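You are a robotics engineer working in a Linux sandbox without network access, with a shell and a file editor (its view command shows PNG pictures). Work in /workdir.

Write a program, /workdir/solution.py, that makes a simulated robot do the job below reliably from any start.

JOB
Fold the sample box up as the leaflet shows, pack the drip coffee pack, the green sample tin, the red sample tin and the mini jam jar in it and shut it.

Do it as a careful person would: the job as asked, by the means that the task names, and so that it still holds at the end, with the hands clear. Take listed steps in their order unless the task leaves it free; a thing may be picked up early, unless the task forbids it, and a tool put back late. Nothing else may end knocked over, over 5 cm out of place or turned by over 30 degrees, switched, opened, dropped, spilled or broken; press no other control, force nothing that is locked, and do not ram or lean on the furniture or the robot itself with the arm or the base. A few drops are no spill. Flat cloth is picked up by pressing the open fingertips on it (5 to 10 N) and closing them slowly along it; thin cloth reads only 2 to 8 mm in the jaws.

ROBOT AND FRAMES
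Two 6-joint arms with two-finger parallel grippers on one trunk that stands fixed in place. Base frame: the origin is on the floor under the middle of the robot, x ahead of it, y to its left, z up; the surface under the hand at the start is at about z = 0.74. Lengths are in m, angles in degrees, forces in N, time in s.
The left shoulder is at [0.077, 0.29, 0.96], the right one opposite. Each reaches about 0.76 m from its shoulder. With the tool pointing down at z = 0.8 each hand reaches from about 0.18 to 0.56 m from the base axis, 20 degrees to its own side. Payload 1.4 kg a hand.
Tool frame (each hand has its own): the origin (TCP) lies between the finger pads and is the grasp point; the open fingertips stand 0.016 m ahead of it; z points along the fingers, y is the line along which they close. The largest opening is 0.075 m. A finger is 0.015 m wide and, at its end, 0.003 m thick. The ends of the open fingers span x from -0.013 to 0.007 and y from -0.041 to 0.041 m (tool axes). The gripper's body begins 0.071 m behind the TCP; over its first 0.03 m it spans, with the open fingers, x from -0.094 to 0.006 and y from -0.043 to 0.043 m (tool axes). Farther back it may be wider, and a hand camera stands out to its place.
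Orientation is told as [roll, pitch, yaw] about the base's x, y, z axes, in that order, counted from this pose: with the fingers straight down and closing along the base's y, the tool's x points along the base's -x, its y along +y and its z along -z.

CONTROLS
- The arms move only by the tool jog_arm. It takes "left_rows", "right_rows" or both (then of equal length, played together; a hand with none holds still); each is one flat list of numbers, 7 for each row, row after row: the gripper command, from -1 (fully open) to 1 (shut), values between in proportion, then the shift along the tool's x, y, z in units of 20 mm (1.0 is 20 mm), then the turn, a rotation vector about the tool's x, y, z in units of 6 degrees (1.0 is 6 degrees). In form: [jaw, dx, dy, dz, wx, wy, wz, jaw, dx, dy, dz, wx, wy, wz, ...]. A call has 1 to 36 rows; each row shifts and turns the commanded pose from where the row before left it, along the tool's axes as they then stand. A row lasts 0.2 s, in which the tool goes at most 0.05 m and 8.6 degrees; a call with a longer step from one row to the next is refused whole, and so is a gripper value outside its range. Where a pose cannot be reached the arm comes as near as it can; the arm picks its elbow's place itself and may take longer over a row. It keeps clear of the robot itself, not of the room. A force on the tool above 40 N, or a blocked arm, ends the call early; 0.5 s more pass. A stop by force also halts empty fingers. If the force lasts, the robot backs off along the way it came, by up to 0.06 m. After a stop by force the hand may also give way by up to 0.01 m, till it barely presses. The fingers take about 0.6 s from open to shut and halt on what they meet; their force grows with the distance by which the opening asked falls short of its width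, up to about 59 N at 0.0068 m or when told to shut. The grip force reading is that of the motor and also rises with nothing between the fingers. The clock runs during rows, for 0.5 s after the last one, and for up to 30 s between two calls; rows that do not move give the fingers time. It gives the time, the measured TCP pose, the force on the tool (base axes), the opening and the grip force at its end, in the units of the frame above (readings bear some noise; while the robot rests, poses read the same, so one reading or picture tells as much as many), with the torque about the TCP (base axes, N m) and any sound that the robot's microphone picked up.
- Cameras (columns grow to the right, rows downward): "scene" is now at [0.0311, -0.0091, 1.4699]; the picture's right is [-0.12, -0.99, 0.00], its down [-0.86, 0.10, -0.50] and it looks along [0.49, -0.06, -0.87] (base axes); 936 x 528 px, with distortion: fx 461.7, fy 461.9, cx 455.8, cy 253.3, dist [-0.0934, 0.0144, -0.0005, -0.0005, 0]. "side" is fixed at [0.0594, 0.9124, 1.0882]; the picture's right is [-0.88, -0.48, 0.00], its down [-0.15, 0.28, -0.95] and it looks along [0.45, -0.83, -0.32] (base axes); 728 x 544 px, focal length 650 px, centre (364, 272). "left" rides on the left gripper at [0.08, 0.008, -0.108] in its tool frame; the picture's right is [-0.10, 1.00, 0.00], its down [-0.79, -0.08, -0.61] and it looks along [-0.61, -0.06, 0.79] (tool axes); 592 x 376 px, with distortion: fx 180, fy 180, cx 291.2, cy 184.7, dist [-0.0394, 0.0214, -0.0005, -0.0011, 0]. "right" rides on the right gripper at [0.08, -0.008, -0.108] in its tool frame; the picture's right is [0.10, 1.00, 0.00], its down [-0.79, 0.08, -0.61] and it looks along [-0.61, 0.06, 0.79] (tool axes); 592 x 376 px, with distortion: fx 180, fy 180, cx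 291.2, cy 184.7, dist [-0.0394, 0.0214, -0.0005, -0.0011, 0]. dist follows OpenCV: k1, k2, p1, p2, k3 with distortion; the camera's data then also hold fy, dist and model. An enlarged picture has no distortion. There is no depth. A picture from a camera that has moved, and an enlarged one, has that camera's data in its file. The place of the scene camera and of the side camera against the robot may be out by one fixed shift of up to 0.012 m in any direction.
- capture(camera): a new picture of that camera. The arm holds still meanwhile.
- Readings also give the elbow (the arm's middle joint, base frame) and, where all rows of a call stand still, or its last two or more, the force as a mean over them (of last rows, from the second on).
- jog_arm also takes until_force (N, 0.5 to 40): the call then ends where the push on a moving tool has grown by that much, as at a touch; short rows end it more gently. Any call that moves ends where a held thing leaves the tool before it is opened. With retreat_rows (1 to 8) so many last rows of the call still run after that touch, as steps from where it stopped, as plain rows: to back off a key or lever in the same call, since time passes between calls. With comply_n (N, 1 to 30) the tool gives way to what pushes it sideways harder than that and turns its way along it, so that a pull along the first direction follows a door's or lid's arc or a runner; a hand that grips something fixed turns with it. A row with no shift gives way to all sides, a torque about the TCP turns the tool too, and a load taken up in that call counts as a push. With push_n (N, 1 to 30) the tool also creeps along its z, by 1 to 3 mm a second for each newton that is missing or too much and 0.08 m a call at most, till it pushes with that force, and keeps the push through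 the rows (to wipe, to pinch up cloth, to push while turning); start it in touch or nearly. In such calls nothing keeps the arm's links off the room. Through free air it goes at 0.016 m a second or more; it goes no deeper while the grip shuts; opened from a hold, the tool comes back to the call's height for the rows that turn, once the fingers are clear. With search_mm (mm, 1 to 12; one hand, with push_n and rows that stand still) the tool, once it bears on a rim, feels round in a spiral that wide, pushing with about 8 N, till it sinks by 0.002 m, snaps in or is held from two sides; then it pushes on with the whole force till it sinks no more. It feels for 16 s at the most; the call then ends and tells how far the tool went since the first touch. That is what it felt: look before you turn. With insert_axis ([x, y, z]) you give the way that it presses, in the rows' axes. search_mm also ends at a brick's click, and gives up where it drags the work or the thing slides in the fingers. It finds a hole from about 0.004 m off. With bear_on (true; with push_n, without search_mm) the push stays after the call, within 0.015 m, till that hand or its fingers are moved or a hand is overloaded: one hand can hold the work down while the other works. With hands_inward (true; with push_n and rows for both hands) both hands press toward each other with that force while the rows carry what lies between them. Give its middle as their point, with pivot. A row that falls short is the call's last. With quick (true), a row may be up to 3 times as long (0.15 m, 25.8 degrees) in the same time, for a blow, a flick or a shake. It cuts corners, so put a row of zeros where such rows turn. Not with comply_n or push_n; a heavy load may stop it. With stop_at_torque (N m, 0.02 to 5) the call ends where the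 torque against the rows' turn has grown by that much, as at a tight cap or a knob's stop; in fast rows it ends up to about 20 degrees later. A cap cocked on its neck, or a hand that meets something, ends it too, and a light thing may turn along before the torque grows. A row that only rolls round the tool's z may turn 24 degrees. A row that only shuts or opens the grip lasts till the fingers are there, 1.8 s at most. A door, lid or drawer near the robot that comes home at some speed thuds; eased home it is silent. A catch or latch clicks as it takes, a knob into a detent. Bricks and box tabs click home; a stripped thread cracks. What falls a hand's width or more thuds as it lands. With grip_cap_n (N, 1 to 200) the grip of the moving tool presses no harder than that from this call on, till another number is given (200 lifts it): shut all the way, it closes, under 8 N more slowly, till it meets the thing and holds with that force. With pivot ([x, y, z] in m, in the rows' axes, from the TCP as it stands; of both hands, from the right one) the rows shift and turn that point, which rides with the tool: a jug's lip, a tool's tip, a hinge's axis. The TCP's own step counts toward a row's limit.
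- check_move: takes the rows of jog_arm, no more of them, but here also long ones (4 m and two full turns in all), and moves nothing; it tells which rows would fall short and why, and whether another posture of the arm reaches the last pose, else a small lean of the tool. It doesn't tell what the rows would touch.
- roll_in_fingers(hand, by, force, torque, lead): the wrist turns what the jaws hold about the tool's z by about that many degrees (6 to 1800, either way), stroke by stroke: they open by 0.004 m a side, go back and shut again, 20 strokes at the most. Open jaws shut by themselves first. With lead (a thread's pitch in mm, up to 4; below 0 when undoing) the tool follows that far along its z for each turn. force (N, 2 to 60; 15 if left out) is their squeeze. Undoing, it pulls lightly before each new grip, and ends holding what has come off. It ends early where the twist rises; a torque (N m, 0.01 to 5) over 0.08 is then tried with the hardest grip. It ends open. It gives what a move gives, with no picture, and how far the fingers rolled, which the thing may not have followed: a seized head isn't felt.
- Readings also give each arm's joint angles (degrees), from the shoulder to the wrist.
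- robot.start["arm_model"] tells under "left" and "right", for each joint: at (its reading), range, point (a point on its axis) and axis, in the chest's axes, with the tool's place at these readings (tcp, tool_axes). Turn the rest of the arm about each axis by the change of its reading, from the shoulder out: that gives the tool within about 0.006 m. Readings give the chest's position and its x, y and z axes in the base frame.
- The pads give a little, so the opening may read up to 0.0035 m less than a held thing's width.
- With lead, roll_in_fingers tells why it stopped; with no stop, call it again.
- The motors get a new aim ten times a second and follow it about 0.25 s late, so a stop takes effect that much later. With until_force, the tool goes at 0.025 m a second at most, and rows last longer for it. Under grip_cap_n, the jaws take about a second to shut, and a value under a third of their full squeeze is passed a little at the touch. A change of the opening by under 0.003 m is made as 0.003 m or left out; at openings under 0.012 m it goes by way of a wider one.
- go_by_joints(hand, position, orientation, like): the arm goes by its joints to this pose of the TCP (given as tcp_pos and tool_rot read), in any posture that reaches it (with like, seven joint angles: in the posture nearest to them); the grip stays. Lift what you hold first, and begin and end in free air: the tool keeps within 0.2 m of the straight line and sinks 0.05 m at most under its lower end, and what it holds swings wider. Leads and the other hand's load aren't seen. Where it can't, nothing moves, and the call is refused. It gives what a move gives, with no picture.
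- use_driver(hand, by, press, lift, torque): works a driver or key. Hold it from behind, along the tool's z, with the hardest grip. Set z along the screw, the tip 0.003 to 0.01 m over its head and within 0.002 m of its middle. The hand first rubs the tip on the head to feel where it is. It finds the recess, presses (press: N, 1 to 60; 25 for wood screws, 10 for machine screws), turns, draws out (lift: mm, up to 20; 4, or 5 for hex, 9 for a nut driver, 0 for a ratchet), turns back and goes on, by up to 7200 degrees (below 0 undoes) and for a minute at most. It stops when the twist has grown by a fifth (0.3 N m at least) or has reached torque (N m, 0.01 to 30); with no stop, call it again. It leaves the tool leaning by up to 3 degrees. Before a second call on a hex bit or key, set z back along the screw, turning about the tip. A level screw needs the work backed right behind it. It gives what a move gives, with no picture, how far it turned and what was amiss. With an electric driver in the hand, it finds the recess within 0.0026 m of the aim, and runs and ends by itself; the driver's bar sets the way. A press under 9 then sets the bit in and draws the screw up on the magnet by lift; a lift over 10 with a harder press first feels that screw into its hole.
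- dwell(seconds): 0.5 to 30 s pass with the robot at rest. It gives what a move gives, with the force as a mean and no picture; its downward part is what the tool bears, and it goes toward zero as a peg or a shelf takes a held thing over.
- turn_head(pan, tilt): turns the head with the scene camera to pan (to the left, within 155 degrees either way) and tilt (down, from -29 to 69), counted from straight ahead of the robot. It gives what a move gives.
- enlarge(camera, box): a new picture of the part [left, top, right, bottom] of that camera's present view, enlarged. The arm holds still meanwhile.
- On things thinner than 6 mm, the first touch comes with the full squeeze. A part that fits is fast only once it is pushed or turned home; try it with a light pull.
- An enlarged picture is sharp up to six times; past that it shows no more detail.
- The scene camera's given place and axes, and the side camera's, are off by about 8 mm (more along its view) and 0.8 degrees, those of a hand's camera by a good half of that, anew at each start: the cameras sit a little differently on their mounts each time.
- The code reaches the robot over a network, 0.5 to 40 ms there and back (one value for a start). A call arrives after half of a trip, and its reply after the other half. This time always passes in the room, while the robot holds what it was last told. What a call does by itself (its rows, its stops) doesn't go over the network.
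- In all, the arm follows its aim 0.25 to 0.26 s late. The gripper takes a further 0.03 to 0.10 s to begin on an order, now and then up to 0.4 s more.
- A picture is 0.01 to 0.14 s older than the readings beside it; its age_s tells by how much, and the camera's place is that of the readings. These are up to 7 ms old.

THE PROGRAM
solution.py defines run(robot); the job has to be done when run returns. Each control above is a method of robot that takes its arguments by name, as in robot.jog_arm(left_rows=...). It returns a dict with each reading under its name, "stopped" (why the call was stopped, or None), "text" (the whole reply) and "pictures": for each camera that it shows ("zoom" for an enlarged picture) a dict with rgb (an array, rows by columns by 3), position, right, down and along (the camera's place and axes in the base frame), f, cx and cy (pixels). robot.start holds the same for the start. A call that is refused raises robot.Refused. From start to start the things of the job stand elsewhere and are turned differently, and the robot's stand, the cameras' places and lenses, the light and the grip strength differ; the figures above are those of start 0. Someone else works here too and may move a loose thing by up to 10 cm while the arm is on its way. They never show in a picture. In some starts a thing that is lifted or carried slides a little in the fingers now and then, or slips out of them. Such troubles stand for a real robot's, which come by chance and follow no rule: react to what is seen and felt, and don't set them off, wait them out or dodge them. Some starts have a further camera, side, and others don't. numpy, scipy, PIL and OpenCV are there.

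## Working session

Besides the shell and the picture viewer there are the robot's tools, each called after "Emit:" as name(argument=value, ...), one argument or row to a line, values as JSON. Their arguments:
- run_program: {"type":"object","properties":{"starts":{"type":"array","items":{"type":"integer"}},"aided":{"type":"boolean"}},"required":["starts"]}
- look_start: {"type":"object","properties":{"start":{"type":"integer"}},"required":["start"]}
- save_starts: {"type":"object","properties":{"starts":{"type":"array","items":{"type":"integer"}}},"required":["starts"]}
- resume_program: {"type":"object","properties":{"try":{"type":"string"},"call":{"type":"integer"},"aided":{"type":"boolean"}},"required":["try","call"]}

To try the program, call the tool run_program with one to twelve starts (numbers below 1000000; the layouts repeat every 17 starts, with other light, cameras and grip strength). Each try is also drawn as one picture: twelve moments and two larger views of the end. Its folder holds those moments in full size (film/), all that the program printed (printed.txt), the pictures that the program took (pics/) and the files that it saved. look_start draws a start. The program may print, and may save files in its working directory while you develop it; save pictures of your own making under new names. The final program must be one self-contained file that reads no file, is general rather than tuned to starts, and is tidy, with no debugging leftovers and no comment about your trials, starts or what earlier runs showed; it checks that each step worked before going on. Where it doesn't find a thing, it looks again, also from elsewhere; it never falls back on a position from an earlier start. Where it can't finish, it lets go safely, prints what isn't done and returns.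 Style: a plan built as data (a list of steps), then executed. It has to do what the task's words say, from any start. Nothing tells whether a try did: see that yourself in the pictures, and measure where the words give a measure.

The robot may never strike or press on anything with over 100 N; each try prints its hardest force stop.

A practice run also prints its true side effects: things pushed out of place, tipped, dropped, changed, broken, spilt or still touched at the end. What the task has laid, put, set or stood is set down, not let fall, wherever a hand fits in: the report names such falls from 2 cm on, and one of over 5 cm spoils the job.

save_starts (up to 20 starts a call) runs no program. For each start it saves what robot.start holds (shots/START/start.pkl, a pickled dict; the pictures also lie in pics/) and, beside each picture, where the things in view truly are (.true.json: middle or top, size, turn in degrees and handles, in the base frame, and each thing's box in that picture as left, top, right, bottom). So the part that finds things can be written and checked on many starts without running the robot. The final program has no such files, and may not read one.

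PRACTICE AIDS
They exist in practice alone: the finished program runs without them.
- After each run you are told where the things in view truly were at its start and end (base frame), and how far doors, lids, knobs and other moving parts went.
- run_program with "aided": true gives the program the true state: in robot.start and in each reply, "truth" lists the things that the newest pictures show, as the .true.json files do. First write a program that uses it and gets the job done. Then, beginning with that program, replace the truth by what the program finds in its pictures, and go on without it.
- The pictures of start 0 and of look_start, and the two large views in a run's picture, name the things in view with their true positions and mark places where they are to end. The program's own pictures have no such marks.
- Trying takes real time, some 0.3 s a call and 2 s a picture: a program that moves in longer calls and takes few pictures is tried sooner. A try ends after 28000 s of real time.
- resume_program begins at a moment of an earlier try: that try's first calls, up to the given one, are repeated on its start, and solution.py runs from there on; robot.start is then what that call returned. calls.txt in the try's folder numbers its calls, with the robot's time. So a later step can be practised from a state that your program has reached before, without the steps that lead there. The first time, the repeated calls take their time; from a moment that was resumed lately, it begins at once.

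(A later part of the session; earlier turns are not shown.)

```bash
cd /workdir; cat src/f_fold.py src/g_front.py src/z_plan.py
```

```text
# ------------------------------------------------------------------ folding the panels

def span(length, inset, angle, roll):
    """Opening at which the outer finger holds a panel at an angle, the inner one `inset` inside its crease."""
    if angle - roll < 90:
        return length * cos(angle - roll) + inset * cos(roll) + HALF
    return (inset * sin(angle) + HALF) / sin(angle - roll)


def stroke(hand, plane, length, angle, lean, top, last_roll=40, dwell=5, press=22):
    """Bend a panel up by one stroke, to `top` at the most.

    The inner finger pins the card beside the crease.  The outer one closes on the panel's
    edge and lifts it as the hand rolls about the inner fingertip."""
    flat = angle < 13
    angle = 0 if flat else angle
    grip = 15 if flat else 12
    roll = first_roll = -2.3 if flat else np.interp(angle, [13, 35, 70], [-0.5, 1, 12])
    inset = min(0.045, (OPEN - 0.0055 - length * cos(angle - roll)) / cos(roll))
    aim = Aim(plane.at(-inset, HALF), plane.axes(roll, lean), OPEN, -plane.outer)
    hand.insist(aim.raised(0.008))
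    hand.settle()

    def pressing(force, share):
        return hand.bearable(aim.but(force=-force * Z, torque=np.cross(share * OPEN * plane.out, -force * Z), rows=2))

    hand.insist(pressing(7, 0.5), pressing(press + 2, 0.5 * flat))
    hand.trim = np.zeros(6)
    aim = aim.but(tip=hand.tip(aim.finger))
    inset = np.clip(-plane.of(aim.tip)[0], inset - 0.004, inset + 0.002)
    hand.insist(pressing(press + 2, 0.5 * flat).but(width=span(length, inset, angle, roll), squeeze=0.008, rows=4), rest=3, grip=grip)
    if flat:
        inset = np.clip(hand.width - length - HALF, inset - 0.006, inset)
    edge = length * sin(angle - roll) - inset * sin(roll)

    def bending(roll, angle, least):
        width = span(length, inset, angle, roll)
        return hand.bearable(aim.but(axes=plane.axes(roll, lean), width=width, force=-press * Z,
                                     squeeze=np.clip(width - least, 0, 0.007)))

    aims = []
    for roll in first_roll + (last_roll - first_roll) * np.array([0.17, 0.34, 0.5, 0.64, 0.77, 0.89, 1]):
        angle = np.clip(roll + np.degrees(np.arcsin(min(1, (inset * sin(roll) + edge) / length))), angle, roll + 75)
        aims.append(bending(roll, min(angle, top), span(length, inset, top, roll)))
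        if angle > top - 8 or aims[-1].force[2] > -14 or not hand.solve(aims[-1].but(axes=plane.axes(roll + 6, lean))):
            break
    if hand.move(*aims, step=0.02, swing=8, grip=grip) and (angle - roll > 42 or angle > top - 8):
        least = span(length, inset, top, roll)
        hand.move(*[bending(roll, a, least - 0.003) for a in np.linspace(min(angle, top), top, 6)[1:]], step=0.02, rest=2, grip=18)
        if dwell and hand.width < least + 0.004:
            hand.link.wait(dwell)
    width, back = hand.width, max(first_roll, 4)
    aim = aim.but(tip=hand.tip(aim.finger))
    opening = [aim.but(axes=plane.axes(roll - (roll - back) * k / 8, lean), width=width + (OPEN - width) * k / 4, force=-11 * Z)
               for k in range(1, 5)]
    aim = aim.but(axes=plane.axes(back, lean))
    hand.insist(*opening, aim.but(force=-8 * Z), aim, aim.raised(0.008), step=0.02, rest=0)


def fold(job, name, goal, top, along=0.0, lean=0, **options):
    """Fold a panel up with the left hand till it stays at `goal` or more."""
    def over(box):
        plane = Plane(box, name, along)
        return Aim(plane.at(0.005, 0.075), plane.axes(0, lean))

    for _ in range(14):
        job.watch(job.left, over, {name: (0, 110)})
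        if job.box.angle[name] >= goal:
            return
        if not bring_back(job):
            stroke(job.left, Plane(job.box, name, along), length_of(name), job.box.angle[name], lean, top, **options)
    raise Trouble(f"the {name} does not stay up")


def hold_down(job, hand, place, axes, width, force=20):
    """Press the card to the table, so that the other hand can work on it."""
    def landing(box):
        return Aim(box.at(*place), box.axes @ axes, width)

    job.watch(hand, lambda box: landing(box).raised(0.075))
    if bring_back(job):
        job.watch(hand, lambda box: landing(box).raised(0.075))
    aim = landing(job.box)
    hand.insist(aim.raised(0.01), aim.but(force=-4 * Z, rows=2))
    hand.insist(hand.bearable(aim.but(tip=hand.tip(), force=-force * Z)), step=0.015)


def hold_base(job):
    hold_down(job, job.left, (0.025, 0.02, HALF), turn(X, -8) @ tool(0, -15, 0), 0.012)


def fold_ear(job, side, end, goal):
    """Sweep an ear in with one finger; a back ear is then pinched flat to its wall, to set it."""
    name, s, e = f"{side} {end} ear", 1 if side == "right" else -1, 1 if end == "back" else -1
    hand = job.left if end == "back" else job.right
    sweeping = turn(Y, 6 * s) @ tool(0, -30 * (e < 0), 90)
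    pinching = turn(X, -16) @ tool(0, 0, 90)

    def aim(box, out, inward, axes=sweeping, finger=-s, width=0.045, push=(0, 0), height=0.01, **more):
        """`out` runs from the ear's crease along its wall, `inward` toward the box's middle."""
        lead = 0 if axes is pinching else 0.0065 if e > 0 else 0.016
        return Aim(box.at(s * (0.0865 - inward), e * (0.076 + lead + out), height), box.axes @ axes, width, finger,
                   box.axes @ [-s * push[1], e * push[0], 0], **more)

    for attempt in range(5):
        job.watch(hand, lambda box: aim(box, 0.034, -0.02, height=0.075), {name: (0, 130 if attempt or job.box.angle[name] > 20 else 20)})
        angle, at = job.box.angle[name], partial(aim, job.box)
        if angle >= goal:
            return
        if angle < 45 or end == "front":
            hand.insist(at(0.034, -0.02, height=0.013))
            hand.settle(0.004)
            hand.trim = np.zeros(6)
            arc = [at(*0.034 * ray(a), push=2.2 * ray(a + 90)) for a in range(15, 91, 15)]
            hand.move(at(0.034, -0.005), *arc, at(-0.006, 0.034, push=(-2.2, 0)), at(-0.019, 0.031, push=(-2.4, 0)), step=0.02)
            if end == "front":
                job.link.wait(5)
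            hand.insist(at(-0.002, 0.034, push=(-1.2, 0)), at(0.012, 0.034, push=(-0.5, 0)), at(0.028, 0.03), step=0.025, rest=0)
        if end == "back":
            at = partial(at, axes=pinching, finger=s, width=0.055, height=0.014)
            hand.insist(at(0.042, 0.032))
            hand.settle(0.004)
            hand.trim = np.zeros(6)
            hand.move(at(0.01, 0.03, push=(-2, 0)), at(-0.02, 0.03, push=(-2.5, 0)), step=0.02)
            hand.move(at(-0.02, 0.028, width=0.034, push=(-2, 0), rows=2), at(-0.02, 0.012, width=0.014, push=(-1, 0), rows=3), rest=4, grip=10)
            job.link.wait(5)
            hand.insist(at(-0.02, 0.03, rows=3), at(0.022, 0.03), rest=0)
        hand.let_go()
    raise Trouble(f"the {name} does not stay in")


def fold_back_ears(job):
    hold_down(job, job.right, (0, -0.15 if job.box.angle["front wall"] < 20 else -0.035, HALF), tool(0, -28, 90), OPEN)
    for side in ("right", "left"):
        fold_ear(job, side, "back", 85)
    job.right.let_go()


def check_back_ears(job):
    """Fold the back ears in again if a hand has pushed them out, for they would stop the back wall."""
    ears = dict.fromkeys(("left back ear", "right back ear"), (60, 112))
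    job.watch(job.left, lambda box: Aim(box.at(0, 0.11, 0.085), box.axes @ tool(0, 0, 90)), ears)
    if min(job.box.angle[name] for name in ears) < 85:
        fold_back_ears(job)
        job.park(job.right)


def fold_front_ears(job):
    hold_base(job)
    for side in ("right", "left"):
        fold_ear(job, side, "front", 60)
    job.left.let_go()
    job.park(job.right)


# ---------------------------------------------------------------------- the front wall

WALLED = {"front wall": 90, "wall top": 80, "inner wall": 100, "right wall": 89, "left wall": 89,
          "right front ear": 90, "left front ear": 90}


class FrontWall:
    """Aims for the right hand on the front wall, which stands at `wall` degrees while the
    inner wall points to `inner` degrees; `reach` is measured along the inner wall."""

    def __init__(self, box):
        self.plane = Plane(box, "front wall", -0.02)

    @staticmethod
    def spot(wall, inner, reach, gap=HALF):
        """A place on the inner wall's outer face."""
        return 0.0504 * ray(wall) + 0.0066 * ray(min(inner, wall + 80)) + reach * ray(inner) - gap * ray(inner + 90)

    def pinching(self, wall, inner, pull=0, width=0.003, squeeze=OPEN, reach=0.025, **more):
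        """The inner wall lies between the fingers, which pull the front wall up."""
        plane = self.plane
        return Aim(plane.at(*self.spot(wall, inner, reach)), plane.axes(inner - 90, np.interp(inner, (45, 100), (-15, -23))), width, plane.outer,
                   plane.way(*pull * ray((wall + inner) / 2 + 90)), squeeze=squeeze, **more)

    def bending(self, wall, inner, moment, **more):
        """The fingers hold the wall top too, so that only its crease with the front wall can bend."""
        plane = self.plane
        return self.pinching(wall, inner, reach=-0.008, **more).but(
            force=plane.way(*-moment / 0.05 * ray(wall + 90)), torque=moment * np.cross(plane.out, Z))

    def astride(self, u, z, width, tilt, press=0, push=0, **more):
        """The outer fingertip, at (u, z), props the front wall; the inner one presses the inner wall down."""
        plane = self.plane
        return Aim(plane.at(u, z), plane.axes(-tilt, np.interp(tilt, (0, 30), (-25, -12))), width, plane.outer, plane.way(-push, -press),
                   np.cross(plane.way(*width * ray(-tilt)), press * Z), **more)

    def propping(self, wall, push):
        """The inner finger leads the inner wall, the outer one follows the front wall."""
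        return self.astride(*0.032 * ray(wall) - 0.003 * ray(wall + 90), 0.057, 56, push=push)

    def rolling(self, height, press):
        """The outer finger keeps the front wall upright; the inner one, at a height, presses the inner wall down."""
        u, z = -np.sqrt(max(0.037 ** 2 - (height - 0.052) ** 2, 0.0002)) - 0.009, height - 0.032
        return self.astride(0.003, 0.032, np.hypot(u, z), np.clip(np.degrees(np.arctan2(z, -u)), 12, 56), press, 5, rows=2)


def look_at_front_wall(job):
    """Measure the front wall's angle, and the inner wall's against it."""
    job.box.angle["inner wall"] = 0
    job.watch(job.right, lambda box: FrontWall(box).pinching(0, 42, 0, 0.05, 0).but(tip=box.at(-0.02, -0.215, 0.07)),
              {"front wall": (0, 95), "wall top": (4, 110)})
    return job.box.angle["front wall"], job.box.angle["wall top"]


def lift_front_wall(job, wall, bend):
    """Scoop the inner wall up and pull the front wall up by it."""
    hand, front = job.right, FrontWall(job.box)
    slope = max(42, wall + bend)
    u, z = front.spot(wall, wall + bend, 0.047) - 0.024 * ray(slope)
    under = front.pinching(0, 42, 0, 0.05, 0).but(tip=front.plane.at(u, max(z, 0.005)))
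    hand.insist(under.but(tip=under.tip + front.plane.way(0.04, 0.002)))
    hand.settle(0.003)
    hand.insist(under, step=0.012)
    hand.trim = np.zeros(6)
    hand.insist(front.pinching(wall + 3, slope, 1, 0.02, 0, rows=3), front.pinching(wall + 3, slope, 1, rows=3), rest=5, grip=15)
    hand.follow([front.pinching(*row, 3) for row in ((25, 58), (45, 69), (66, 84))], tolerance=0.006, tries=2)
    job.link.wait(3)
    free = front.pinching(36, 63, 0, 0.025, 0, rows=3)
    hand.insist(front.pinching(50, 72, 1.5), front.pinching(36, 63), free, free.but(tip=free.tip - 0.045 * free.axes[:, 2]), rest=0)


def bend_wall_top(job, wall, bend):
    """Crease the wall top, for the tabs reach their slots only where it gives way."""
    hand, front = job.right, FrontWall(job.box)
    held = front.bending(wall, wall + bend, 0, rows=3)
    around = held.but(finger=0, width=0.03, squeeze=0)
    hand.insist(around.but(tip=around.tip - 0.07 * around.axes[:, 2]), around)
    hand.settle()
    hand.insist(held, rest=5, grip=30)
    hand.trim = np.zeros(6)
    low = min(wall, 26)
    hand.follow([front.bending(low, low + angle, 0.2) for angle in (40, 62, 82)], tolerance=0.003, most=0.02)
    job.link.wait(3)
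    free = front.bending(wall, wall + 44, 0, rows=3).but(finger=0, width=0.03, squeeze=0)
    hand.insist(front.bending(wall, wall + 44, 0), free, free.but(tip=free.tip - 0.07 * free.axes[:, 2]), rest=0)


def crease_front_wall(job):
    """Bring the front wall and the wall top to stay bent; returns their angles."""
    for _ in range(7):
        wall, bend = look_at_front_wall(job)
        if wall < 22:
            lift_front_wall(job, wall, bend)
        elif bend < 33:
            bend_wall_top(job, wall, bend)
        else:
            return wall, bend
    raise Trouble("the front wall does not stay bent")


def raise_front_wall(job, wall, bend):
    """Push the front wall upright, against the ears."""
    hand, front = job.right, FrontWall(job.box)
    u, z = front.spot(wall, wall + bend, 0.035) + 0.057 * ray(-56)
    near = front.astride(u + 0.012, np.clip(z, 0.018, 0.028), 0.057, 56)
    hand.insist(near.but(tip=near.tip + front.plane.way(0.02, 0.04)), near, step=0.02)
    hand.settle(0.003)
    hand.trim = np.zeros(6)
    props = [front.propping(*row) for row in ((35, 2), (55, 3), (75, 4.5), (90, 6)) if row[0] > min(wall, 60) - 15]
    return hand.follow(props, NONE, 0.003, 0.012, tries=2) * (1, 1, 0)


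def roll_inner_wall(job, offset):
    """Roll the inner wall over the ears; tells whether it went down behind them.

    It presses the side walls upright by their ears, which takes a while.  Where it then
    rests on the ears, the press is eased, so that they spring back to the front wall."""
    hand, front = job.right, FrontWall(job.box)
    press, low, held = 0, None, 0
    for _ in range(130):
        height = front.plane.of(hand.tip(-front.plane.outer))[1]
        if height < 0.04:
            return front.plane.of(hand.tip(front.plane.outer))[0] < 0.025
        if low is not None:
            press = min(press - 1, 4)
            low = low if press > 0 and height < low + 0.004 else None
        elif press < 13:
            press, held = min(press + 2, 13), 0
        else:
            held += 8 if height < 0.055 else 1
            low = height if held > 30 else None
        aim = front.rolling(height - 0.006 if low is None else low + 0.006, press)
        hand.insist(hand.bearable(aim.but(tip=aim.tip + offset), 0.08), rest=0, step=0.02, grip=30)
    return False


def pinch_front_wall(job, heard):
    """Pinch the inner wall upright and stroke it down into its slots; tells whether the fingers held it."""
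    hand, front = job.right, FrontWall(job.box)

    def astride(height, width, tilt=-3, **more):
        return front.astride(front.plane.of(hand.tip(front.plane.outer))[0], height, width, tilt, **more)

    hand.insist(astride(0.016, 0.04, 12, press=4, rows=2))
    job.left.let_go()
    job.park(job.left)
    strokes = 0
    for tilt in (0, -3, 3, -3, -6, 0, 3, -3, 0, -6):
        if job.link.clicks >= heard + 2 or strokes == 4:
            break
        hand.follow([astride(0.015, min(hand.width + 0.009, 0.03), tilt, rows=2)], NONE, 0.005, 0.008, tries=2)
        hand.insist(astride(0.015, 0.01, tilt, squeeze=OPEN, rows=4), rest=7, grip=24)
        if hand.width < 0.0075:
            return False
        if hand.width < 0.0115:
            light, strokes = hand.width - 0.0002 * strokes, strokes + 1
            hand.insist(astride(0.015, 0.018, rows=2), astride(0.03, 0.018, rows=2))
            hand.insist(astride(0.03, light, rows=4), rest=4)
            drag = min(8 + 1.2 * job.link.state["right_grasp_force"], 24)
            hand.move(astride(0.024, light, rows=4).but(force=-drag * Z), rest=2)
    return strokes > 0


def press_front_wall(job, heard):
    """Press on the wall top till both tabs have clicked; tells whether the wall is fast."""
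    def ridge(box):
        return FrontWall(box).astride(-0.003, 0.053, 0.002, 0)

    hand = job.right
    for press in (14, 22, 30):
        if job.link.clicks >= heard + 2:
            break
        job.watch(hand, lambda box: ridge(box).raised(0.04), {"front wall": (30, 95)})
        if job.box.angle["front wall"] < 78:
            return False
        aim = ridge(job.box)
        hand.insist(aim.raised(0.01))
        hand.settle()
        hand.move(aim.but(force=-5 * Z, rows=2), hand.bearable(aim.but(force=-press * Z)), step=0.01, rest=6)
        hand.let_go(0.04)
    return True


def close_front_wall(job):
    hand, heard = job.right, job.link.clicks
    for _ in range(5):
        hold_base(job)
        seated = roll_inner_wall(job, raise_front_wall(job, *crease_front_wall(job))) and pinch_front_wall(job, heard)
        free = hand.here(width=OPEN, rows=4)
        hand.insist(hand.here(), free, free.raised(0.08))
        job.park(job.left)
        job.box.angle.update(WALLED)
        fast = seated and press_front_wall(job, heard)
        job.park(hand)
        job.box.angle.update(WALLED if fast else {"front wall": 45, "wall top": 60, "inner wall": 0})
        if fast:
            return
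    raise Trouble("the front wall's tabs do not click home")


# --------------------------------------------------------------------------- the plan

PLAN = [
    ("find the flat box", find_blank),
    ("calibrate the left arm", partial(calibrate, side="left")),
    ("calibrate the right arm", partial(calibrate, side="right")),
    ("find the samples", find_samples),
    ("clear the work place", clear_work_place),
    ("lay the blank out", partial(move_box, pose=first_pose)),
    ("fold the right wall up", partial(fold, name="right wall", goal=72, top=138)),
    ("set the box straight", partial(move_box, pose=folding_pose)),
    ("fold the left wall up", partial(fold, name="left wall", goal=72, top=138, lean=-15)),
    ("fold the back ears in", fold_back_ears),
    ("fold the front ears in", fold_front_ears),
    ("crease the wall top", partial(fold, name="wall top", goal=15, top=85, along=-0.01, lean=-11, last_roll=31)),
    ("close the front wall", close_front_wall),
    ("lay the lid flat", lay_lid_flat),
    ("set the box for packing", partial(move_box, pose=packing_pose)),
    ("check the back ears", check_back_ears),
    ("fold the flap up", partial(fold, name="flap", goal=48, top=112, lean=-10)),
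    ("fold the right wing up", partial(fold, name="right wing", goal=82, top=150)),
    ("fold the left wing up", partial(fold, name="left wing", goal=82, top=150, lean=-15)),
    ("pack the coffee pack", partial(pack, name="coffee pack")),
    ("pack the green tin", partial(pack, name="green tin")),
    ("pack the red tin", partial(pack, name="red tin")),
    ("pack the jam jar", partial(pack, name="jam jar")),
    ("shut the lid", shut_lid),
]
GO_BACK = {"shut the lid": "lay the lid flat"}      # after a failure; other steps are just repeated
ATTEMPTS = 3


def run(robot):
    job, names, failures, number = Job(robot), [name for name, _ in PLAN], [], 0
    while number < len(PLAN):
        name, step = PLAN[number]
        try:
            step(job)
            number += 1
        except Exception as trouble:
            print(f"Trouble with '{name}': {trouble}")
            job.clear_hands()
            failures.append(name)
            if failures.count(name) == ATTEMPTS:
                print("Not done:", "; ".join(names[number:]))
                return
            number = names.index(GO_BACK.get(name, name))
    print("The box is folded, packed and shut.")
```

```bash
cd /workdir; cat src/h_lid.py src/b_things.py; cat dev/tail.py; cat dev/brief.sh
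```

```text
# ---------------------------------------------------------------------------- packing

def packing_pose(job):
    """Where the lid's edges are folded and the box is packed."""
    corners = [(0.137, 0.145), (0.137, 0.265), (0.07, 0.325), (0.09, 0.0)]
    return work_pose(job, (0.385, 0.06, -15), corners, (-0.0815, 0.205))


def is_packed(job, sample):
    """Whether the right hand's camera shows the sample standing in its place in the box."""
    x, y, yaw, leans = sample.slot
    if not job.box.contains(sample.place):
        return False
    job.watch(job.right, lambda box: grasp(box.at(x, y, HALF), box.yaw + yaw, leans[0], 0.06).raised(0.075))
    sample.place = job.box.at(x, y, HALF)
    if fit_sample(job.look(job.right), sample, 0.02) > 0.7:
        corners = job.box.of(sample.solid(sample.yaw) + sample.place)
        return bool((np.abs(corners[:, :2] - (0, 0.003)) < (0.079, 0.066)).all())
    find_samples(job, [sample])
    return False


def pack(job, name):
    """Put a sample in its place in the box."""
    sample = next(sample for sample in job.samples if sample.name == name)
    x, y, yaw, leans = sample.slot

    def put(_, lean):
        return grasp(job.box.at(x, y, HALF), job.box.yaw + yaw, lean, OPEN)

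    job.park(job.left)
    for _ in range(6):
        if is_packed(job, sample):
            return
        if not job.box.near(job.station, 0.014, 5):
            job.park(job.right)
            bring_back(job)
            job.park(job.left)
        carry(job, sample, put, leans, 0.072)
    raise Trouble(f"the {name} does not get into the box")


# ---------------------------------------------------------------------------- the lid

class Lid:
    """Aims about the lid, for the angles `back` of the back wall and `lid` of the lid's own crease."""

    def __init__(self, box, along=0.0):
        self.plane, self.flap = Plane(box, "back wall", along), np.clip(box.angle["flap"], 45, 68)

    @staticmethod
    def spot(back, lid, reach, gap=0.0):
        """A place on the lid's outer face."""
        return 0.0505 * ray(back) + reach * ray(back + lid) - gap * ray(back + lid + 90)

    def pinching(self, back, lid, pull=0, reach=0.021, width=0.003, squeeze=OPEN, **more):
        """The flap lies between the left hand's fingers."""
        plane, total = self.plane, back + lid
        flap = total + np.interp(total, (0, 30), (self.flap, 47))
        return Aim(plane.at(*self.spot(back, lid, 0.1483) + reach * ray(flap)), plane.axes(flap - 90, -min(28, 12 + 0.3 * total)),
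                   width, 0, plane.way(*pull * ray(total + 60)), squeeze=squeeze, **more)

    def pushing(self, back, lid, reach, tilt, push, gap=0.003):
        """The left hand's closed fingers push the lid."""
        plane = self.plane
        return Aim(plane.at(*self.spot(back, lid, reach, gap)), plane.axes(-tilt, np.interp(tilt, (15, 30), (-15, -28))), 0, 0,
                   plane.way(*push * ray(back + lid + 90)))

    def tucking(self, y, push=0, tilt=17, z=0.063):
        """The upright back of the right hand's closed fingers meets the flap's edge."""
        return Aim(self.plane.at(y - 0.079, z), self.plane.axes(tilt, -12), 0, 0, self.plane.way(push, 0))


def look_at_lid(job):
    """Measure the lid from behind; returns the angles of its two creases."""
    job.watch(job.left, lambda box: Lid(box).pushing(20, 0, 0.22, 40, 0), {"back wall": (0, 95), "lid": (0, 95)})
    return job.box.angle["back wall"], job.box.angle["lid"]


def hold_box(job):
    """Hold the box down by a tin in it, leaning out of the lid's way."""
    tin = next(sample for sample in job.samples if sample.name == "green tin")
    hold_down(job, job.right, (*tin.slot[:2], HALF + tin.size[2]), job.box.axes.T @ turn(X, 45) @ tool(), 0, 11)


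def lay_lid_flat(job):
    """If the lid stands up, push it back and press it to the table."""
    if job.box.angle["back wall"] < 10:
        return
    job.park(job.right)
    back, lid = look_at_lid(job)
    if back + lid > 140:
        raise Trouble("the lid is stuck half shut")
    hand, aims = job.left, Lid(job.box)
    reach = aims.spot(back, lid, 0.135, -0.075)
    before = Aim(aims.plane.at(*reach), aims.plane.axes(0, -15), 0)
    hand.travel(before.raised(0.07), 0.26)
    pushes = [aims.pushing(*row, 0.12, 0, -push, -0.004) for *row, push in
              ((0.6 * back, lid, 1), (0.2 * back, lid, 1.5), (0, 0.7 * lid, 2), (0, 0.3 * lid, 3), (0, 0, 6))]
    hand.insist(before, *pushes, step=0.02)
    job.link.wait(5)
    hand.let_go(0.12)
    if sum(look_at_lid(job)) > 50:
        raise Trouble("the lid does not lie down")


def crease_back_wall(job):
    """Pull the lid up by its flap, till it stays high enough for a finger to get under it."""
    hand = job.left
    for _ in range(5):
        back, lid = look_at_lid(job)
        if back + lid > 22:
            return back, lid
        aims = Lid(job.box)
        hand.insist(aims.pinching(back, lid, 0, 0.065, 0.03, 0))
        hand.settle(0.003)
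        hand.insist(aims.pinching(back, lid, 0, 0.021, 0.03, 0), step=0.015)
        hand.settle(0.003)
        hand.insist(aims.pinching(back, lid, rows=3), rest=5, grip=12)
        hand.trim = np.zeros(6)
        hand.insist(*[aims.pinching(angle, 5, 2) for angle in np.linspace(back + 8, 65, 6)], step=0.025)
        job.link.wait(4)
        free = partial(aims.pinching, 30, 3, 0, width=0.06, squeeze=0)
        hand.insist(aims.pinching(50, 4, 1), aims.pinching(34, 3), free(rows=3), free(reach=0.085), rest=0)
        job.box.angle["back wall"] = 32
    raise Trouble("the back wall does not come up")


def swing_lid(job, back, lid):
    """Push the back wall up and the lid over, till the flap hangs above the front wall."""
    hand, aims = job.left, Lid(job.box)
    under = aims.pushing(back, lid, 0.115, 48, 0, 0.05)
    under.tip[2] = max(under.tip[2], TABLE + 0.02)
    hand.insist(under.but(tip=under.tip + aims.plane.way(0.06, 0)), under)
    hand.trim = np.zeros(6)
    raising = [(15, 25, 0.11, 52, 1.5), (30, 25, 0.095, 54, 2), (46, 25, 0.07, 54, 2.5), (62, 25, 0.045, 52, 3.2),
               (78, 22, 0.04, 48, 3.5), (90, 18, 0.04, 45, 3.5)]
    hand.insist(*[aims.pushing(*row) for row in raising if row[0] + row[1] > back + lid + 5], step=0.025)
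    job.link.wait(4)
    offset = hand.follow([aims.pushing(90, angle, reach, 42, push) for angle, reach, push in
                          ((14, 0.075, 2.5), (16, 0.125, 2), (26, 0.128, 2.2), (34, 0.125, 1.8))], tolerance=0.005, most=0.015, tries=2)
    job.link.wait(3)
    held = job.right.aim.raised(0)
    if not job.right.insist(held, held.but(tip=held.tip - 0.05 * held.axes[:, 2]), held.but(tip=held.tip - 0.12 * Y + 0.06 * Z), rest=0):
        job.park(job.right)
    hand.follow([aims.pushing(90, *row, 1.7) for row in ((45, 0.118, 38), (56, 0.108, 34), (66, 0.097, 30))],
                offset, 0.003, 0.015, tries=2)


def look_at_flap(job):
    """Measure the lid and its flap from beside the front wall."""
    job.watch(job.right, lambda box: Lid(box, -0.01).tucking(-0.135, 0, 22, 0.07), {"lid": (44, 97), "flap": (-5, 110)})
    return job.box.angle["lid"], job.box.angle["flap"]


def lower_lid(job, angle, push, offset=NONE):
    return job.left.follow([Lid(job.box).pushing(90, angle, 0.075, 35, push)], offset, 0.003, 0.015, tries=2)


def tuck_flap(job):
    """Guide the flap in behind the front wall as the lid comes down."""
    hand, offset = job.right, lower_lid(job, 64, 3)
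    job.box.angle.update({"back wall": 90, "lid": 64})
    if not 50 < look_at_flap(job)[0] < 76 or job.box.angle["back wall"] < 78:
        raise Trouble("the lid is stuck")
    offset = lower_lid(job, 64, 3.5, offset)
    tucking = Lid(job.box, -0.01).tucking
    hand.insist(tucking(-0.112, 0, 12))
    hand.settle(0.003)
    hand.trim = np.zeros(6)
    lead = hand.follow([tucking(*row) for row in ((-0.096, 1, 12), (-0.084, 2, 12), (-0.073, 2.5, 15), (-0.063, 2.8, 18))],
                       tolerance=0.003, most=0.012, tries=2)
    offset = lower_lid(job, 70, 5, offset)
    hand.follow([tucking(-0.063, 2.8, 19)], lead, 0.003, 0.012, tries=2)
    lower_lid(job, 80, 4, lower_lid(job, 76, 5, offset))
    hand.insist(tucking(-0.085), tucking(-0.13, z=0.07), rest=0)
    job.box.angle["lid"] = 85


def press_lid(job, seconds):
    """Press the lid home, then lift the finger a little; tells whether the lid stays down."""
    pushing = Lid(job.box).pushing
    job.left.insist(pushing(90, 90, 0.075, 30, 8).but(rows=4))
    job.link.wait(seconds)
    job.left.insist(pushing(90, 90, 0.075, 30, 0), pushing(90, 68, 0.075, 35, 0))
    job.link.wait(5)
    lid, flap = look_at_flap(job)
    return lid > 85 and flap > 58


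def is_shut(job):
    """Whether the scene camera sees the outline of a shut box, and card all over it."""
    view = job.stand_back()
    job.box = fit_box([view], job.box, ()) or job.box
    hull = np.zeros_like(view.card)
    cv2.fillConvexPoly(hull, cv2.convexHull(view.project(np.vstack(job.box.outlines())).round().astype(np.int32)), 1)
    card = cv2.morphologyEx(view.card, cv2.MORPH_CLOSE, np.ones((7, 7))) & cv2.dilate(hull, np.ones((25, 25)))
    return (card & hull).sum() > 0.85 * (card | hull).sum()


def shut_lid(job):
    job.park(job.right)
    hold_box(job)
    swing_lid(job, *crease_back_wall(job))
    with suppress(Trouble):
        tuck_flap(job)
        for attempt in range(6):
            lid, flap = look_at_flap(job)
            if lid < 76 or flap < 58:
                tuck_flap(job)
            elif press_lid(job, 5 + 5 * attempt):
                break
    job.left.insist(*[Lid(job.box).pushing(90, angle, 0.085, tilt, 0) for angle, tilt in ((55, 36), (30, 42), (0, 45))], rest=0)
    if not is_shut(job):
        raise Trouble("the lid does not stay shut")


# ------------------------------------------------------------ the samples and the table

@dataclass
class Sample:
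    """A thing to be packed: what it looks like, how to hold it and where it goes."""
    name: str
    size: tuple         # length, width, height; round if the first two are equal
    tint: object        # tells its pixels from red, green and blue against the table's
    grip: float         # N
    slot: tuple         # x and y in the box, the hand's yaw there and the leans that it may have
    neck: float = 1.0   # width of its top against that of its foot
    place: np.ndarray = None
    yaw: float = 0.0

    @property
    def round(self):
        return self.size[0] == self.size[1]

    @property
    def radius(self):
        return self.size[0] / 2 if self.round else np.hypot(*self.size[:2]) / 2

    def solid(self, yaw):
        """Corners about the middle of its foot."""
        ring = ray(np.arange(0, 360, 10)).T if self.round else np.array([(1, 1), (-1, 1), (-1, -1), (1, -1)])
        ring = np.c_[ring * self.size[:2] / 2, np.zeros(len(ring))] @ turn(Z, yaw).T
        return np.r_[ring, ring + 0.65 * self.size[2] * Z, self.neck * ring + self.size[2] * Z]

    def gap(self, points):
        """Level distance of points from its side."""
        local = ((points - self.place) @ turn(Z, self.yaw))[..., :2]
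        if self.round:
            return np.linalg.norm(local, axis=-1) - self.radius
        return (np.abs(local) - np.array(self.size[:2]) / 2).max(-1)


def samples():
    tin, upright = (0.052, 0.052, 0.029), (-10, -20, 0, -30)
    return [Sample("coffee pack", (0.076, 0.05, 0.028), lambda r, g, b: (b > 1.3 * r) & (b > 1.15 * g) & (r < 0.8),
                   8, (-0.033, 0.035, 0, upright)),
            Sample("green tin", tin, lambda r, g, b: (g > 1.25 * r) & (g > 1.25 * b), 15, (-0.035, -0.025, 90, upright)),
            Sample("red tin", tin, lambda r, g, b: (r > 2 * g) & (r > 1.7 * b) & (g < 1.5 * b), 15, (0.035, -0.025, 90, upright)),
            Sample("jam jar", (0.043, 0.043, 0.034), lambda r, g, b: (r > 1.85 * b) & (g > 1.2 * b) & (g > 0.5 * r),
                   15, (0.041, 0.035, 90, (-20, -30)), 0.9)]


def spot_sample(view, sample, room, step=0.003):
    """Find a sample by its colour anywhere on the table; tells whether it is there."""
    grid = table_grid((0.15, 0.75), (-0.55, 0.4), step, TABLE + sample.size[2])
    tinted = view.from_above(sample.tint(*np.moveaxis(view.colour, -1, 0)) * view.free.astype(np.float32), grid)

    def mean(image, size):
        return cv2.blur(image, (int(size / step) | 1,) * 2)

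    if sample.name == "jam jar":
        blue = view.from_above(view.colour[..., 2], grid)
        score = np.minimum(mean(blue, 0.024) / (mean(blue, 0.054) + 0.05) - 1, 12 * mean(tinted, 0.054))
    else:
        score = mean(tinted, 0.045) - np.maximum(0, 4 * mean(tinted, 0.16) - 1)
    score *= room.read(room.from_leaflet, view.on_plane(grid)) > 0
    cell = np.unravel_index(cv2.GaussianBlur(score, (0, 0), 1.5).argmax(), score.shape)
    if score[cell] < 0.3:
        return False
    sample.place = np.r_[grid[cell][:2], TABLE]
    return fit_sample(view, sample, 0.026, 90) > 0.7


def fit_sample(view, sample, reach, twirl=9):
    """Fit a sample's outline to the picture within `reach` of its place; returns the share of it that shows.

    From near by its size also tells its distance, which makes up for an error in the hand's height."""
    shade = np.log(view.colour + 0.12)
    measures = [0.6 * shade.mean(-1), shade[..., 0] - shade[..., 2], shade[..., 0] + shade[..., 2] - 2 * shade[..., 1]]

    def contrast(yaw, shifts, blur, full):
        corners = 0.95 * sample.solid(yaw) + sample.place + 0.0007 * Z     # edges are rounded
        order = cv2.convexHull(view.project(corners).astype(np.float32), returnPoints=False)[:, 0]
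        loop = corners[np.r_[order, order[0]]]
        run = np.r_[0, np.linalg.norm(np.diff(view.project(loop), axis=0), axis=1).cumsum()]
        points = np.stack([np.interp(np.linspace(0, run[-1], 48, False), run, c) for c in loop.T], 1)
        pixels = view.project(points + shifts[:, None])
        across = blur * unit(np.roll(pixels, 1, 1) - np.roll(pixels, -1, 1))[..., ::-1] * [1, -1]
        change = np.linalg.norm([view.read(m, pixels + across) - view.read(m, pixels - across) for m in measures], axis=0)
        seen = view.read(view.free, pixels + across, 0) * view.read(view.free, pixels - across, 0)
        return (full(change) * seen).sum(1) / np.maximum(seen.sum(1), 30)

    distance = np.linalg.norm(sample.place - view.eye)
    scale, heights = view.focal[0] / distance, np.arange(-0.009, 0.007, 0.0015) if distance < 0.3 else [0]
    for span, step, turns, notch, levels in ((reach, 0.002, twirl, 4.5, []), (0.005, 0.001, 2, 2, heights), (0.002, 0.0005, 3, 1, [])):
        offsets, sight = np.arange(-span, span + step / 2, step), sample.place + 0.02 * Z - view.eye
        along = [sight * (TABLE + level - sample.place[2]) / sight[2] for level in levels] or [NONE]
        shifts = (np.stack(np.meshgrid(offsets, offsets, [0.0]), -1).reshape(-1, 1, 3) + along).reshape(-1, 3)
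        yaws = [sample.yaw] if sample.round else sample.yaw + np.arange(-turns, turns + 0.1, notch)
        scores = np.array([contrast(yaw, shifts, max(1.5, step * scale), lambda c: np.tanh(c / 0.4)) for yaw in yaws])
        which, shift = np.unravel_index(scores.argmax(), scores.shape)
        sample.place, sample.yaw = sample.place + shifts[shift], yaws[which]
    return contrast(sample.yaw, NONE[None], max(2, 0.002 * scale), lambda c: c > 0.14)[0]


class Room:
    """What a scene picture tells of the table: how far places lie from its rim and from the leaflet."""
    STEP, CORNER = 0.005, np.array([0.0, -0.7])

    def __init__(self, view):
        grid = table_grid((0.0, 1.0), (-0.7, 0.8), self.STEP)
        bare, light, card = (view.from_above(np.float32(m), grid) for m in (view.bare, view.light, view.card))
        ahead = (grid[..., 0] > 0.45) & (np.abs(grid[..., 1] - 0.15) < 0.45)
        leaflet = self.largest(cv2.morphologyEx(np.uint8((light > 1.3) & (card < 0.5) & ahead), cv2.MORPH_CLOSE, np.ones((2, 2))))
        top = self.largest(cv2.morphologyEx(np.uint8((bare > 0.5) & (light > 0.7)), cv2.MORPH_OPEN, np.ones((5, 5))))
        self.from_leaflet, self.from_rim = self.distances(1 - leaflet), self.distances(top)

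    @staticmethod
    def largest(mask):
        """The filled hull of a mask's largest patch."""
        hull = np.zeros_like(mask)
        for patch in sorted(cv2.findContours(mask, cv2.RETR_EXTERNAL, cv2.CHAIN_APPROX_NONE)[0], key=cv2.contourArea)[-1:]:
            cv2.fillConvexPoly(hull, cv2.convexHull(patch), 1)
        return hull

    def distances(self, mask):
        inside, outside = (cv2.distanceTransform(m, cv2.DIST_L2, 5) for m in (mask, 1 - mask))
        return self.STEP * (np.minimum(inside, 999) - outside)

    def read(self, distances, points):
        cells = (np.asarray(points)[..., :2] - self.CORNER) / self.STEP
        return map_coordinates(distances, np.moveaxis(cells, -1, 0), order=1, mode="nearest")


# ============ dev harness ============
import pickle, glob, time, traceback, os, copy
np.set_printoptions(precision=1, suppress=True, linewidth=220)
_log = open('log.txt', 'w'); _views = []; _truth = {}; _J = [None]; _t0 = time.time()
SH = {'left side': 'left wall', 'right side': 'right wall', 'lid flap': 'flap', 'left lid wing': 'left wing', 'right lid wing': 'right wing'}
AB = {'left wall': 'L', 'right wall': 'R', 'left front ear': 'LFe', 'right front ear': 'RFe', 'left back ear': 'LBe', 'right back ear': 'RBe', 'front wall': 'F', 'wall top': 'T', 'inner wall': 'I', 'back wall': 'B', 'lid': 'Lid', 'flap': 'Fl', 'left wing': 'LW', 'right wing': 'RW'}
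def log(*a): print(f"{_J[0].link.state['time_s']:.0f}" if _J[0] else '', *a, file=_log, flush=True)
def _note(r):
    for t in r.get('truth', []):
        n = t['name'].replace('sample box ', ''); n = SH.get(n, n)
        if n == 'sample tin':
            old = [k for k in _truth if k.startswith('tin')]
            n = min(old, key=lambda k: np.linalg.norm(np.subtract(_truth[k]['centre'], t['centre']))) if old else 'tin0'
            if old and len(old) < 2 and np.linalg.norm(np.subtract(_truth[n]['centre'], t['centre'])) > 0.04: n = 'tin1'
        _truth[n] = t
def true_box():
    if 'sample box' not in _truth: return None
    t = _truth['sample box']; b = Box(t['centre'], t['yaw'])
    for k in NAMES[1:]: b.angle[k] = _truth.get(k, {}).get('now', 0.)
    return b
def st(*names):
    b = true_box()
    if b is None: return ''
    return f"[{b.centre[0]:.3f} {b.centre[1]:.3f} y{b.yaw:.0f} t{_truth['sample box']['tilt']} " + ' '.join(f'{v}={b.angle[k]:.0f}' for k, v in AB.items() if v in names or k in names or (not names and abs(b.angle[k]) > 1.5)) + ']'
TRACE = {}; _calls = [0]; _last = ['']
def _call(self, control, _f=Link.call, **kw):
    try: r = _f(self, control, **kw)
    except self.robot.Refused as e: log('   !! refused', control, str(e)[:140]); raise
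    _note(r); _calls[0] += 1
    odd = [str(v) for k, v in r.items() if ('reach' in k or k == 'stopped') and v] + [l for l in r['text'].split('\n') if l.startswith('heard')]
    msg = ' '.join(odd).split(' (the readings')[0].split('; ')[0].replace('the force on the tool passed its limit at', 'force')[:100]
    if odd and not ('would meet' in msg and _last[0] == 'meet'): log('   !!', msg, [f.name for f in traceback.extract_stack() if f.name not in ('move', 'insist', '_call', 'follow')][-1])
    for key, (names, ax) in TRACE.items():
        if key in str(_step[0]) and control == 'jog_arm':
            J = _J[0]; h = J.left if 'left_rows' in kw else J.right; fn = [f.name for f in traceback.extract_stack() if f.name not in ('move', 'insist', '_call', 'follow', 'settle')][-1]
            if fn in ('travel', 'rise', 'hold_down', 'let_go'): continue
            tip = lambda f: (J.box.of(h.tip(f))[ax] * 1000).round().astype(int)
            log('    ', h.name[0], fn[:6], tip(1), tip(-1) if h.width > 0.002 else '', f'w{h.width * 1000:.0f} g{r[h.name + "_grasp_force"]:.0f}', ((true_box().centre - J.box.centre)[:2] * 1000).round().astype(int) if _truth else '', st(*names.split()).split(' t')[-1][:-1])
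    _last[0] = 'meet' if 'would meet' in msg else ''
    return r
Link.call = _call
def _picture(self, camera):
    r = self.robot.capture(camera=camera); _note(r); p = r['pictures'][camera]; _calls[0] += 1; J = _J[0]
    rec = dict(camera=camera, pic={**p, 'rgb': cv2.imencode('.jpg', np.asarray(p['rgb'], np.uint8), [1, 97, cv2.IMWRITE_JPEG_SAMPLING_FACTOR, cv2.IMWRITE_JPEG_SAMPLING_FACTOR_444])[1]}, truth=dict(_truth), fresh=[t['name'] for t in r.get('truth', [])], job=_snap(J, 'room'), step=_step[0])
    with open('views.pkl', 'ab') as f: pickle.dump(rec, f)
    return p
Link.picture = _picture
def _plain(o):
    if isinstance(o, (list, tuple)): return type(o)(_plain(v) for v in o)
    if isinstance(o, dict): return {k: _plain(v) for k, v in o.items()}
    if type(o).__name__ in ('Hand', 'Arm', 'Box', 'Aim', 'Sample', 'Room'): return {'__class__': type(o).__name__, **{k: _plain(v) for k, v in vars(o).items() if k not in ('link', 'tint')}}
    return copy.deepcopy(o)
def _live(o, link):
    if isinstance(o, (list, tuple)): return type(o)(_live(v, link) for v in o)
    if isinstance(o, dict) and '__class__' in o:
        x = object.__new__(globals()[o['__class__']]); vars(x).update({k: _live(v, link) for k, v in o.items() if k != '__class__'})
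        if o['__class__'] == 'Hand': x.link = link
        if o['__class__'] == 'Sample': y = [s for s in samples() if s.name == x.name][0]; vars(y).update({k: v for k, v in vars(x).items() if k not in ('slot', 'grip', 'size', 'neck')}); return y
        return x
    if isinstance(o, dict): return {k: _live(v, link) for k, v in o.items()}
    return o
def _snap(J, *skip):
    d = _plain({k: v for k, v in vars(J).items() if k not in ('link', 'hands') + skip})
    return d, {k: v for k, v in J.link.state.items() if k not in ('pictures', 'truth')}
def _restore(snap, robot):
    J = object.__new__(Job); J.link = Link(robot); J.link.state = {**snap[1], **robot.start}
    vars(J).update(_live(snap[0], J.link)); J.hands = [J.left, J.right]; return J
_step = [0]
def dev_run(robot, stop=99, extra=None, tries=1):
    first = 0
    if robot.start['time_s'] > 0:
        best = None
        for f in sorted(glob.glob('/workdir/runs/*/steps.pkl'))[::-1][:40]:
            if os.path.getsize(f) < 10: continue
            for s in pickle.load(open(f, 'rb')):
                d = abs(s['job'][1]['time_s'] - robot.start['time_s'])
                if d < 2.5 and all(np.allclose(s['job'][1][h + '_tcp_pos'], robot.start[h + '_tcp_pos'], atol=4e-3) for h in HANDS) and (best is None or d < best[0] - 1e-6): best = d, f, s
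        s = best[2]; J = _J[0] = _restore(s['job'], robot); _truth.update(s['truth']); _calls[0] = s['call']
        first = [p[0] for p in PLAN].index(s['name']) if s['name'] in [p[0] for p in PLAN] else s['step']; log('resumed', best[1], s['name'], round(best[0], 2))
    else: J = _J[0] = Job(robot)
    _note(robot.start); steps = []
    i, fails = first, []
    while True:
        name = PLAN[i][0] if i < len(PLAN) else 'end'; _step[0] = name
        steps.append(dict(step=i, name=name, job=_snap(J), truth=dict(_truth), call=_calls[0])); pickle.dump(steps, open('steps.pkl', 'wb'))
        log(f'== {i} {name} (call {_calls[0]}, real {time.time() - _t0:.0f})', st())
        if i == len(PLAN) or i >= stop: break
        try: PLAN[i][1](J); i += 1
        except Exception as e:
            log('FAILED', repr(e), [(f.name, f.lineno) for f in traceback.extract_tb(e.__traceback__)][1:], st()); fails.append(name)
            if fails.count(name) == tries or not isinstance(e, (Trouble, robot.Refused)): return
            J.clear_hands(); i = [p[0] for p in PLAN].index(GO_BACK.get(name, name))
    if extra: extra(J)
def _cal(self, views, _f=Hand.calibrate):
    e = _f(self, views)
    if len(views) > 6 or e.max() > 0.004: log('cal', self.name, len(views), self.arm.offsets, self.arm.shift * 1000, self.mount[:3] * 1000, np.degrees(self.mount[3:]), e * 1000)
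    return e
Hand.calibrate = _cal
def _fit(view, box, unsure, _f=fit_box):
    with open('views.pkl', 'ab') as f: pickle.dump(dict(fit=len(view), box=_plain(box), unsure=unsure, truth=dict(_truth), step=_step[0]), f)
    t = time.process_time(); b = _f(view, box, unsure); T = true_box()
    if b is None: log('  fit FAILED', st()); return b
    s = f'  fit {(b.centre - box.centre)[:2] * 1000} {b.yaw - box.yaw:.0f}'
    if T: s += f' err {(b.centre - T.centre)[:2] * 1000} {b.yaw - T.yaw:.1f} ' + ' '.join(f'{AB[k]}={b.angle[k]:.0f}/{T.angle[k]:.0f}' for k in NAMES[1:] if k in unsure or abs(b.angle[k] - T.angle[k]) > 6)
    else: s += ' ' + ' '.join(f'{AB[k]}={b.angle[k]:.0f}' for k in unsure)
    log(s, f'({time.process_time() - t:.1f}s)'); return b
fit_box = _fit
def true_sample(s):
    c = [t for k, t in _truth.items() if s.name.split()[-1] in k and 'centre' in t]
    return min(c, key=lambda t: np.linalg.norm(t['centre'][:2] - s.place[:2])) if c else None
def _fs(view, s, reach, twirl=9, _f=fit_sample):
    p = s.place; c = _f(view, s, reach, twirl); t = true_sample(s)
    if c < 0.9 or (t and np.linalg.norm(s.place[:2] - t['centre'][:2]) > 0.02) or (t and t['tilt']) or not t: log(f'  {s.name} {c:.2f} {s.place[:2] * 1000} moved {(s.place - p)[:2] * 1000}', f"err {(s.place[:2] - t['centre'][:2]) * 1000} z{t['centre'][2]} t{t['tilt']}" if t else '')
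    return c
fit_sample = _fs
def _holds(hand, s, _f=holds):
    ok = _f(hand, s)
    if not ok: log('  not held', hand.width)
    return ok
holds = _holds
def mark(name):
    steps = pickle.load(open('steps.pkl', 'rb')); J = _J[0]
    steps.append(dict(step=steps[-1]['step'], name=name, job=_snap(J), truth=dict(_truth), call=_calls[0])); pickle.dump(steps, open('steps.pkl', 'wb'))
    log(f'-- {name} (call {_calls[0]})')
def marked(f):
    def g(*a, **k): mark(f.__name__); return f(*a, **k)
    return g
# failures and long steps of the newest batch
n=${1:-$(ls /workdir/runs | tail -1 | cut -d_ -f1)}
python3 - $n <<'P'
import glob,re,sys
for f in sorted(glob.glob(f'/workdir/runs/{sys.argv[1]}_*/log.txt')):
    L=open(f).read().split('\n'); st=[(int(l.split()[0]),int(l.split()[2])) for l in L if ' == ' in l]
    print('##',f.split('/')[-2],' '.join(f'{b}:{c[0]-a}' for (a,b),c in zip(st,st[1:]) if c[0]-a>70),'|',[l for l in L if ' == ' in l][-1].split('(')[0], [l for l in L if ' == ' in l][-1][-34:])
    for l in L:
        if 'FAILED ' in l and 'fit' not in l.split('FAILED')[0]: print('    ',l.split('] [0.')[0][:190])
P
```

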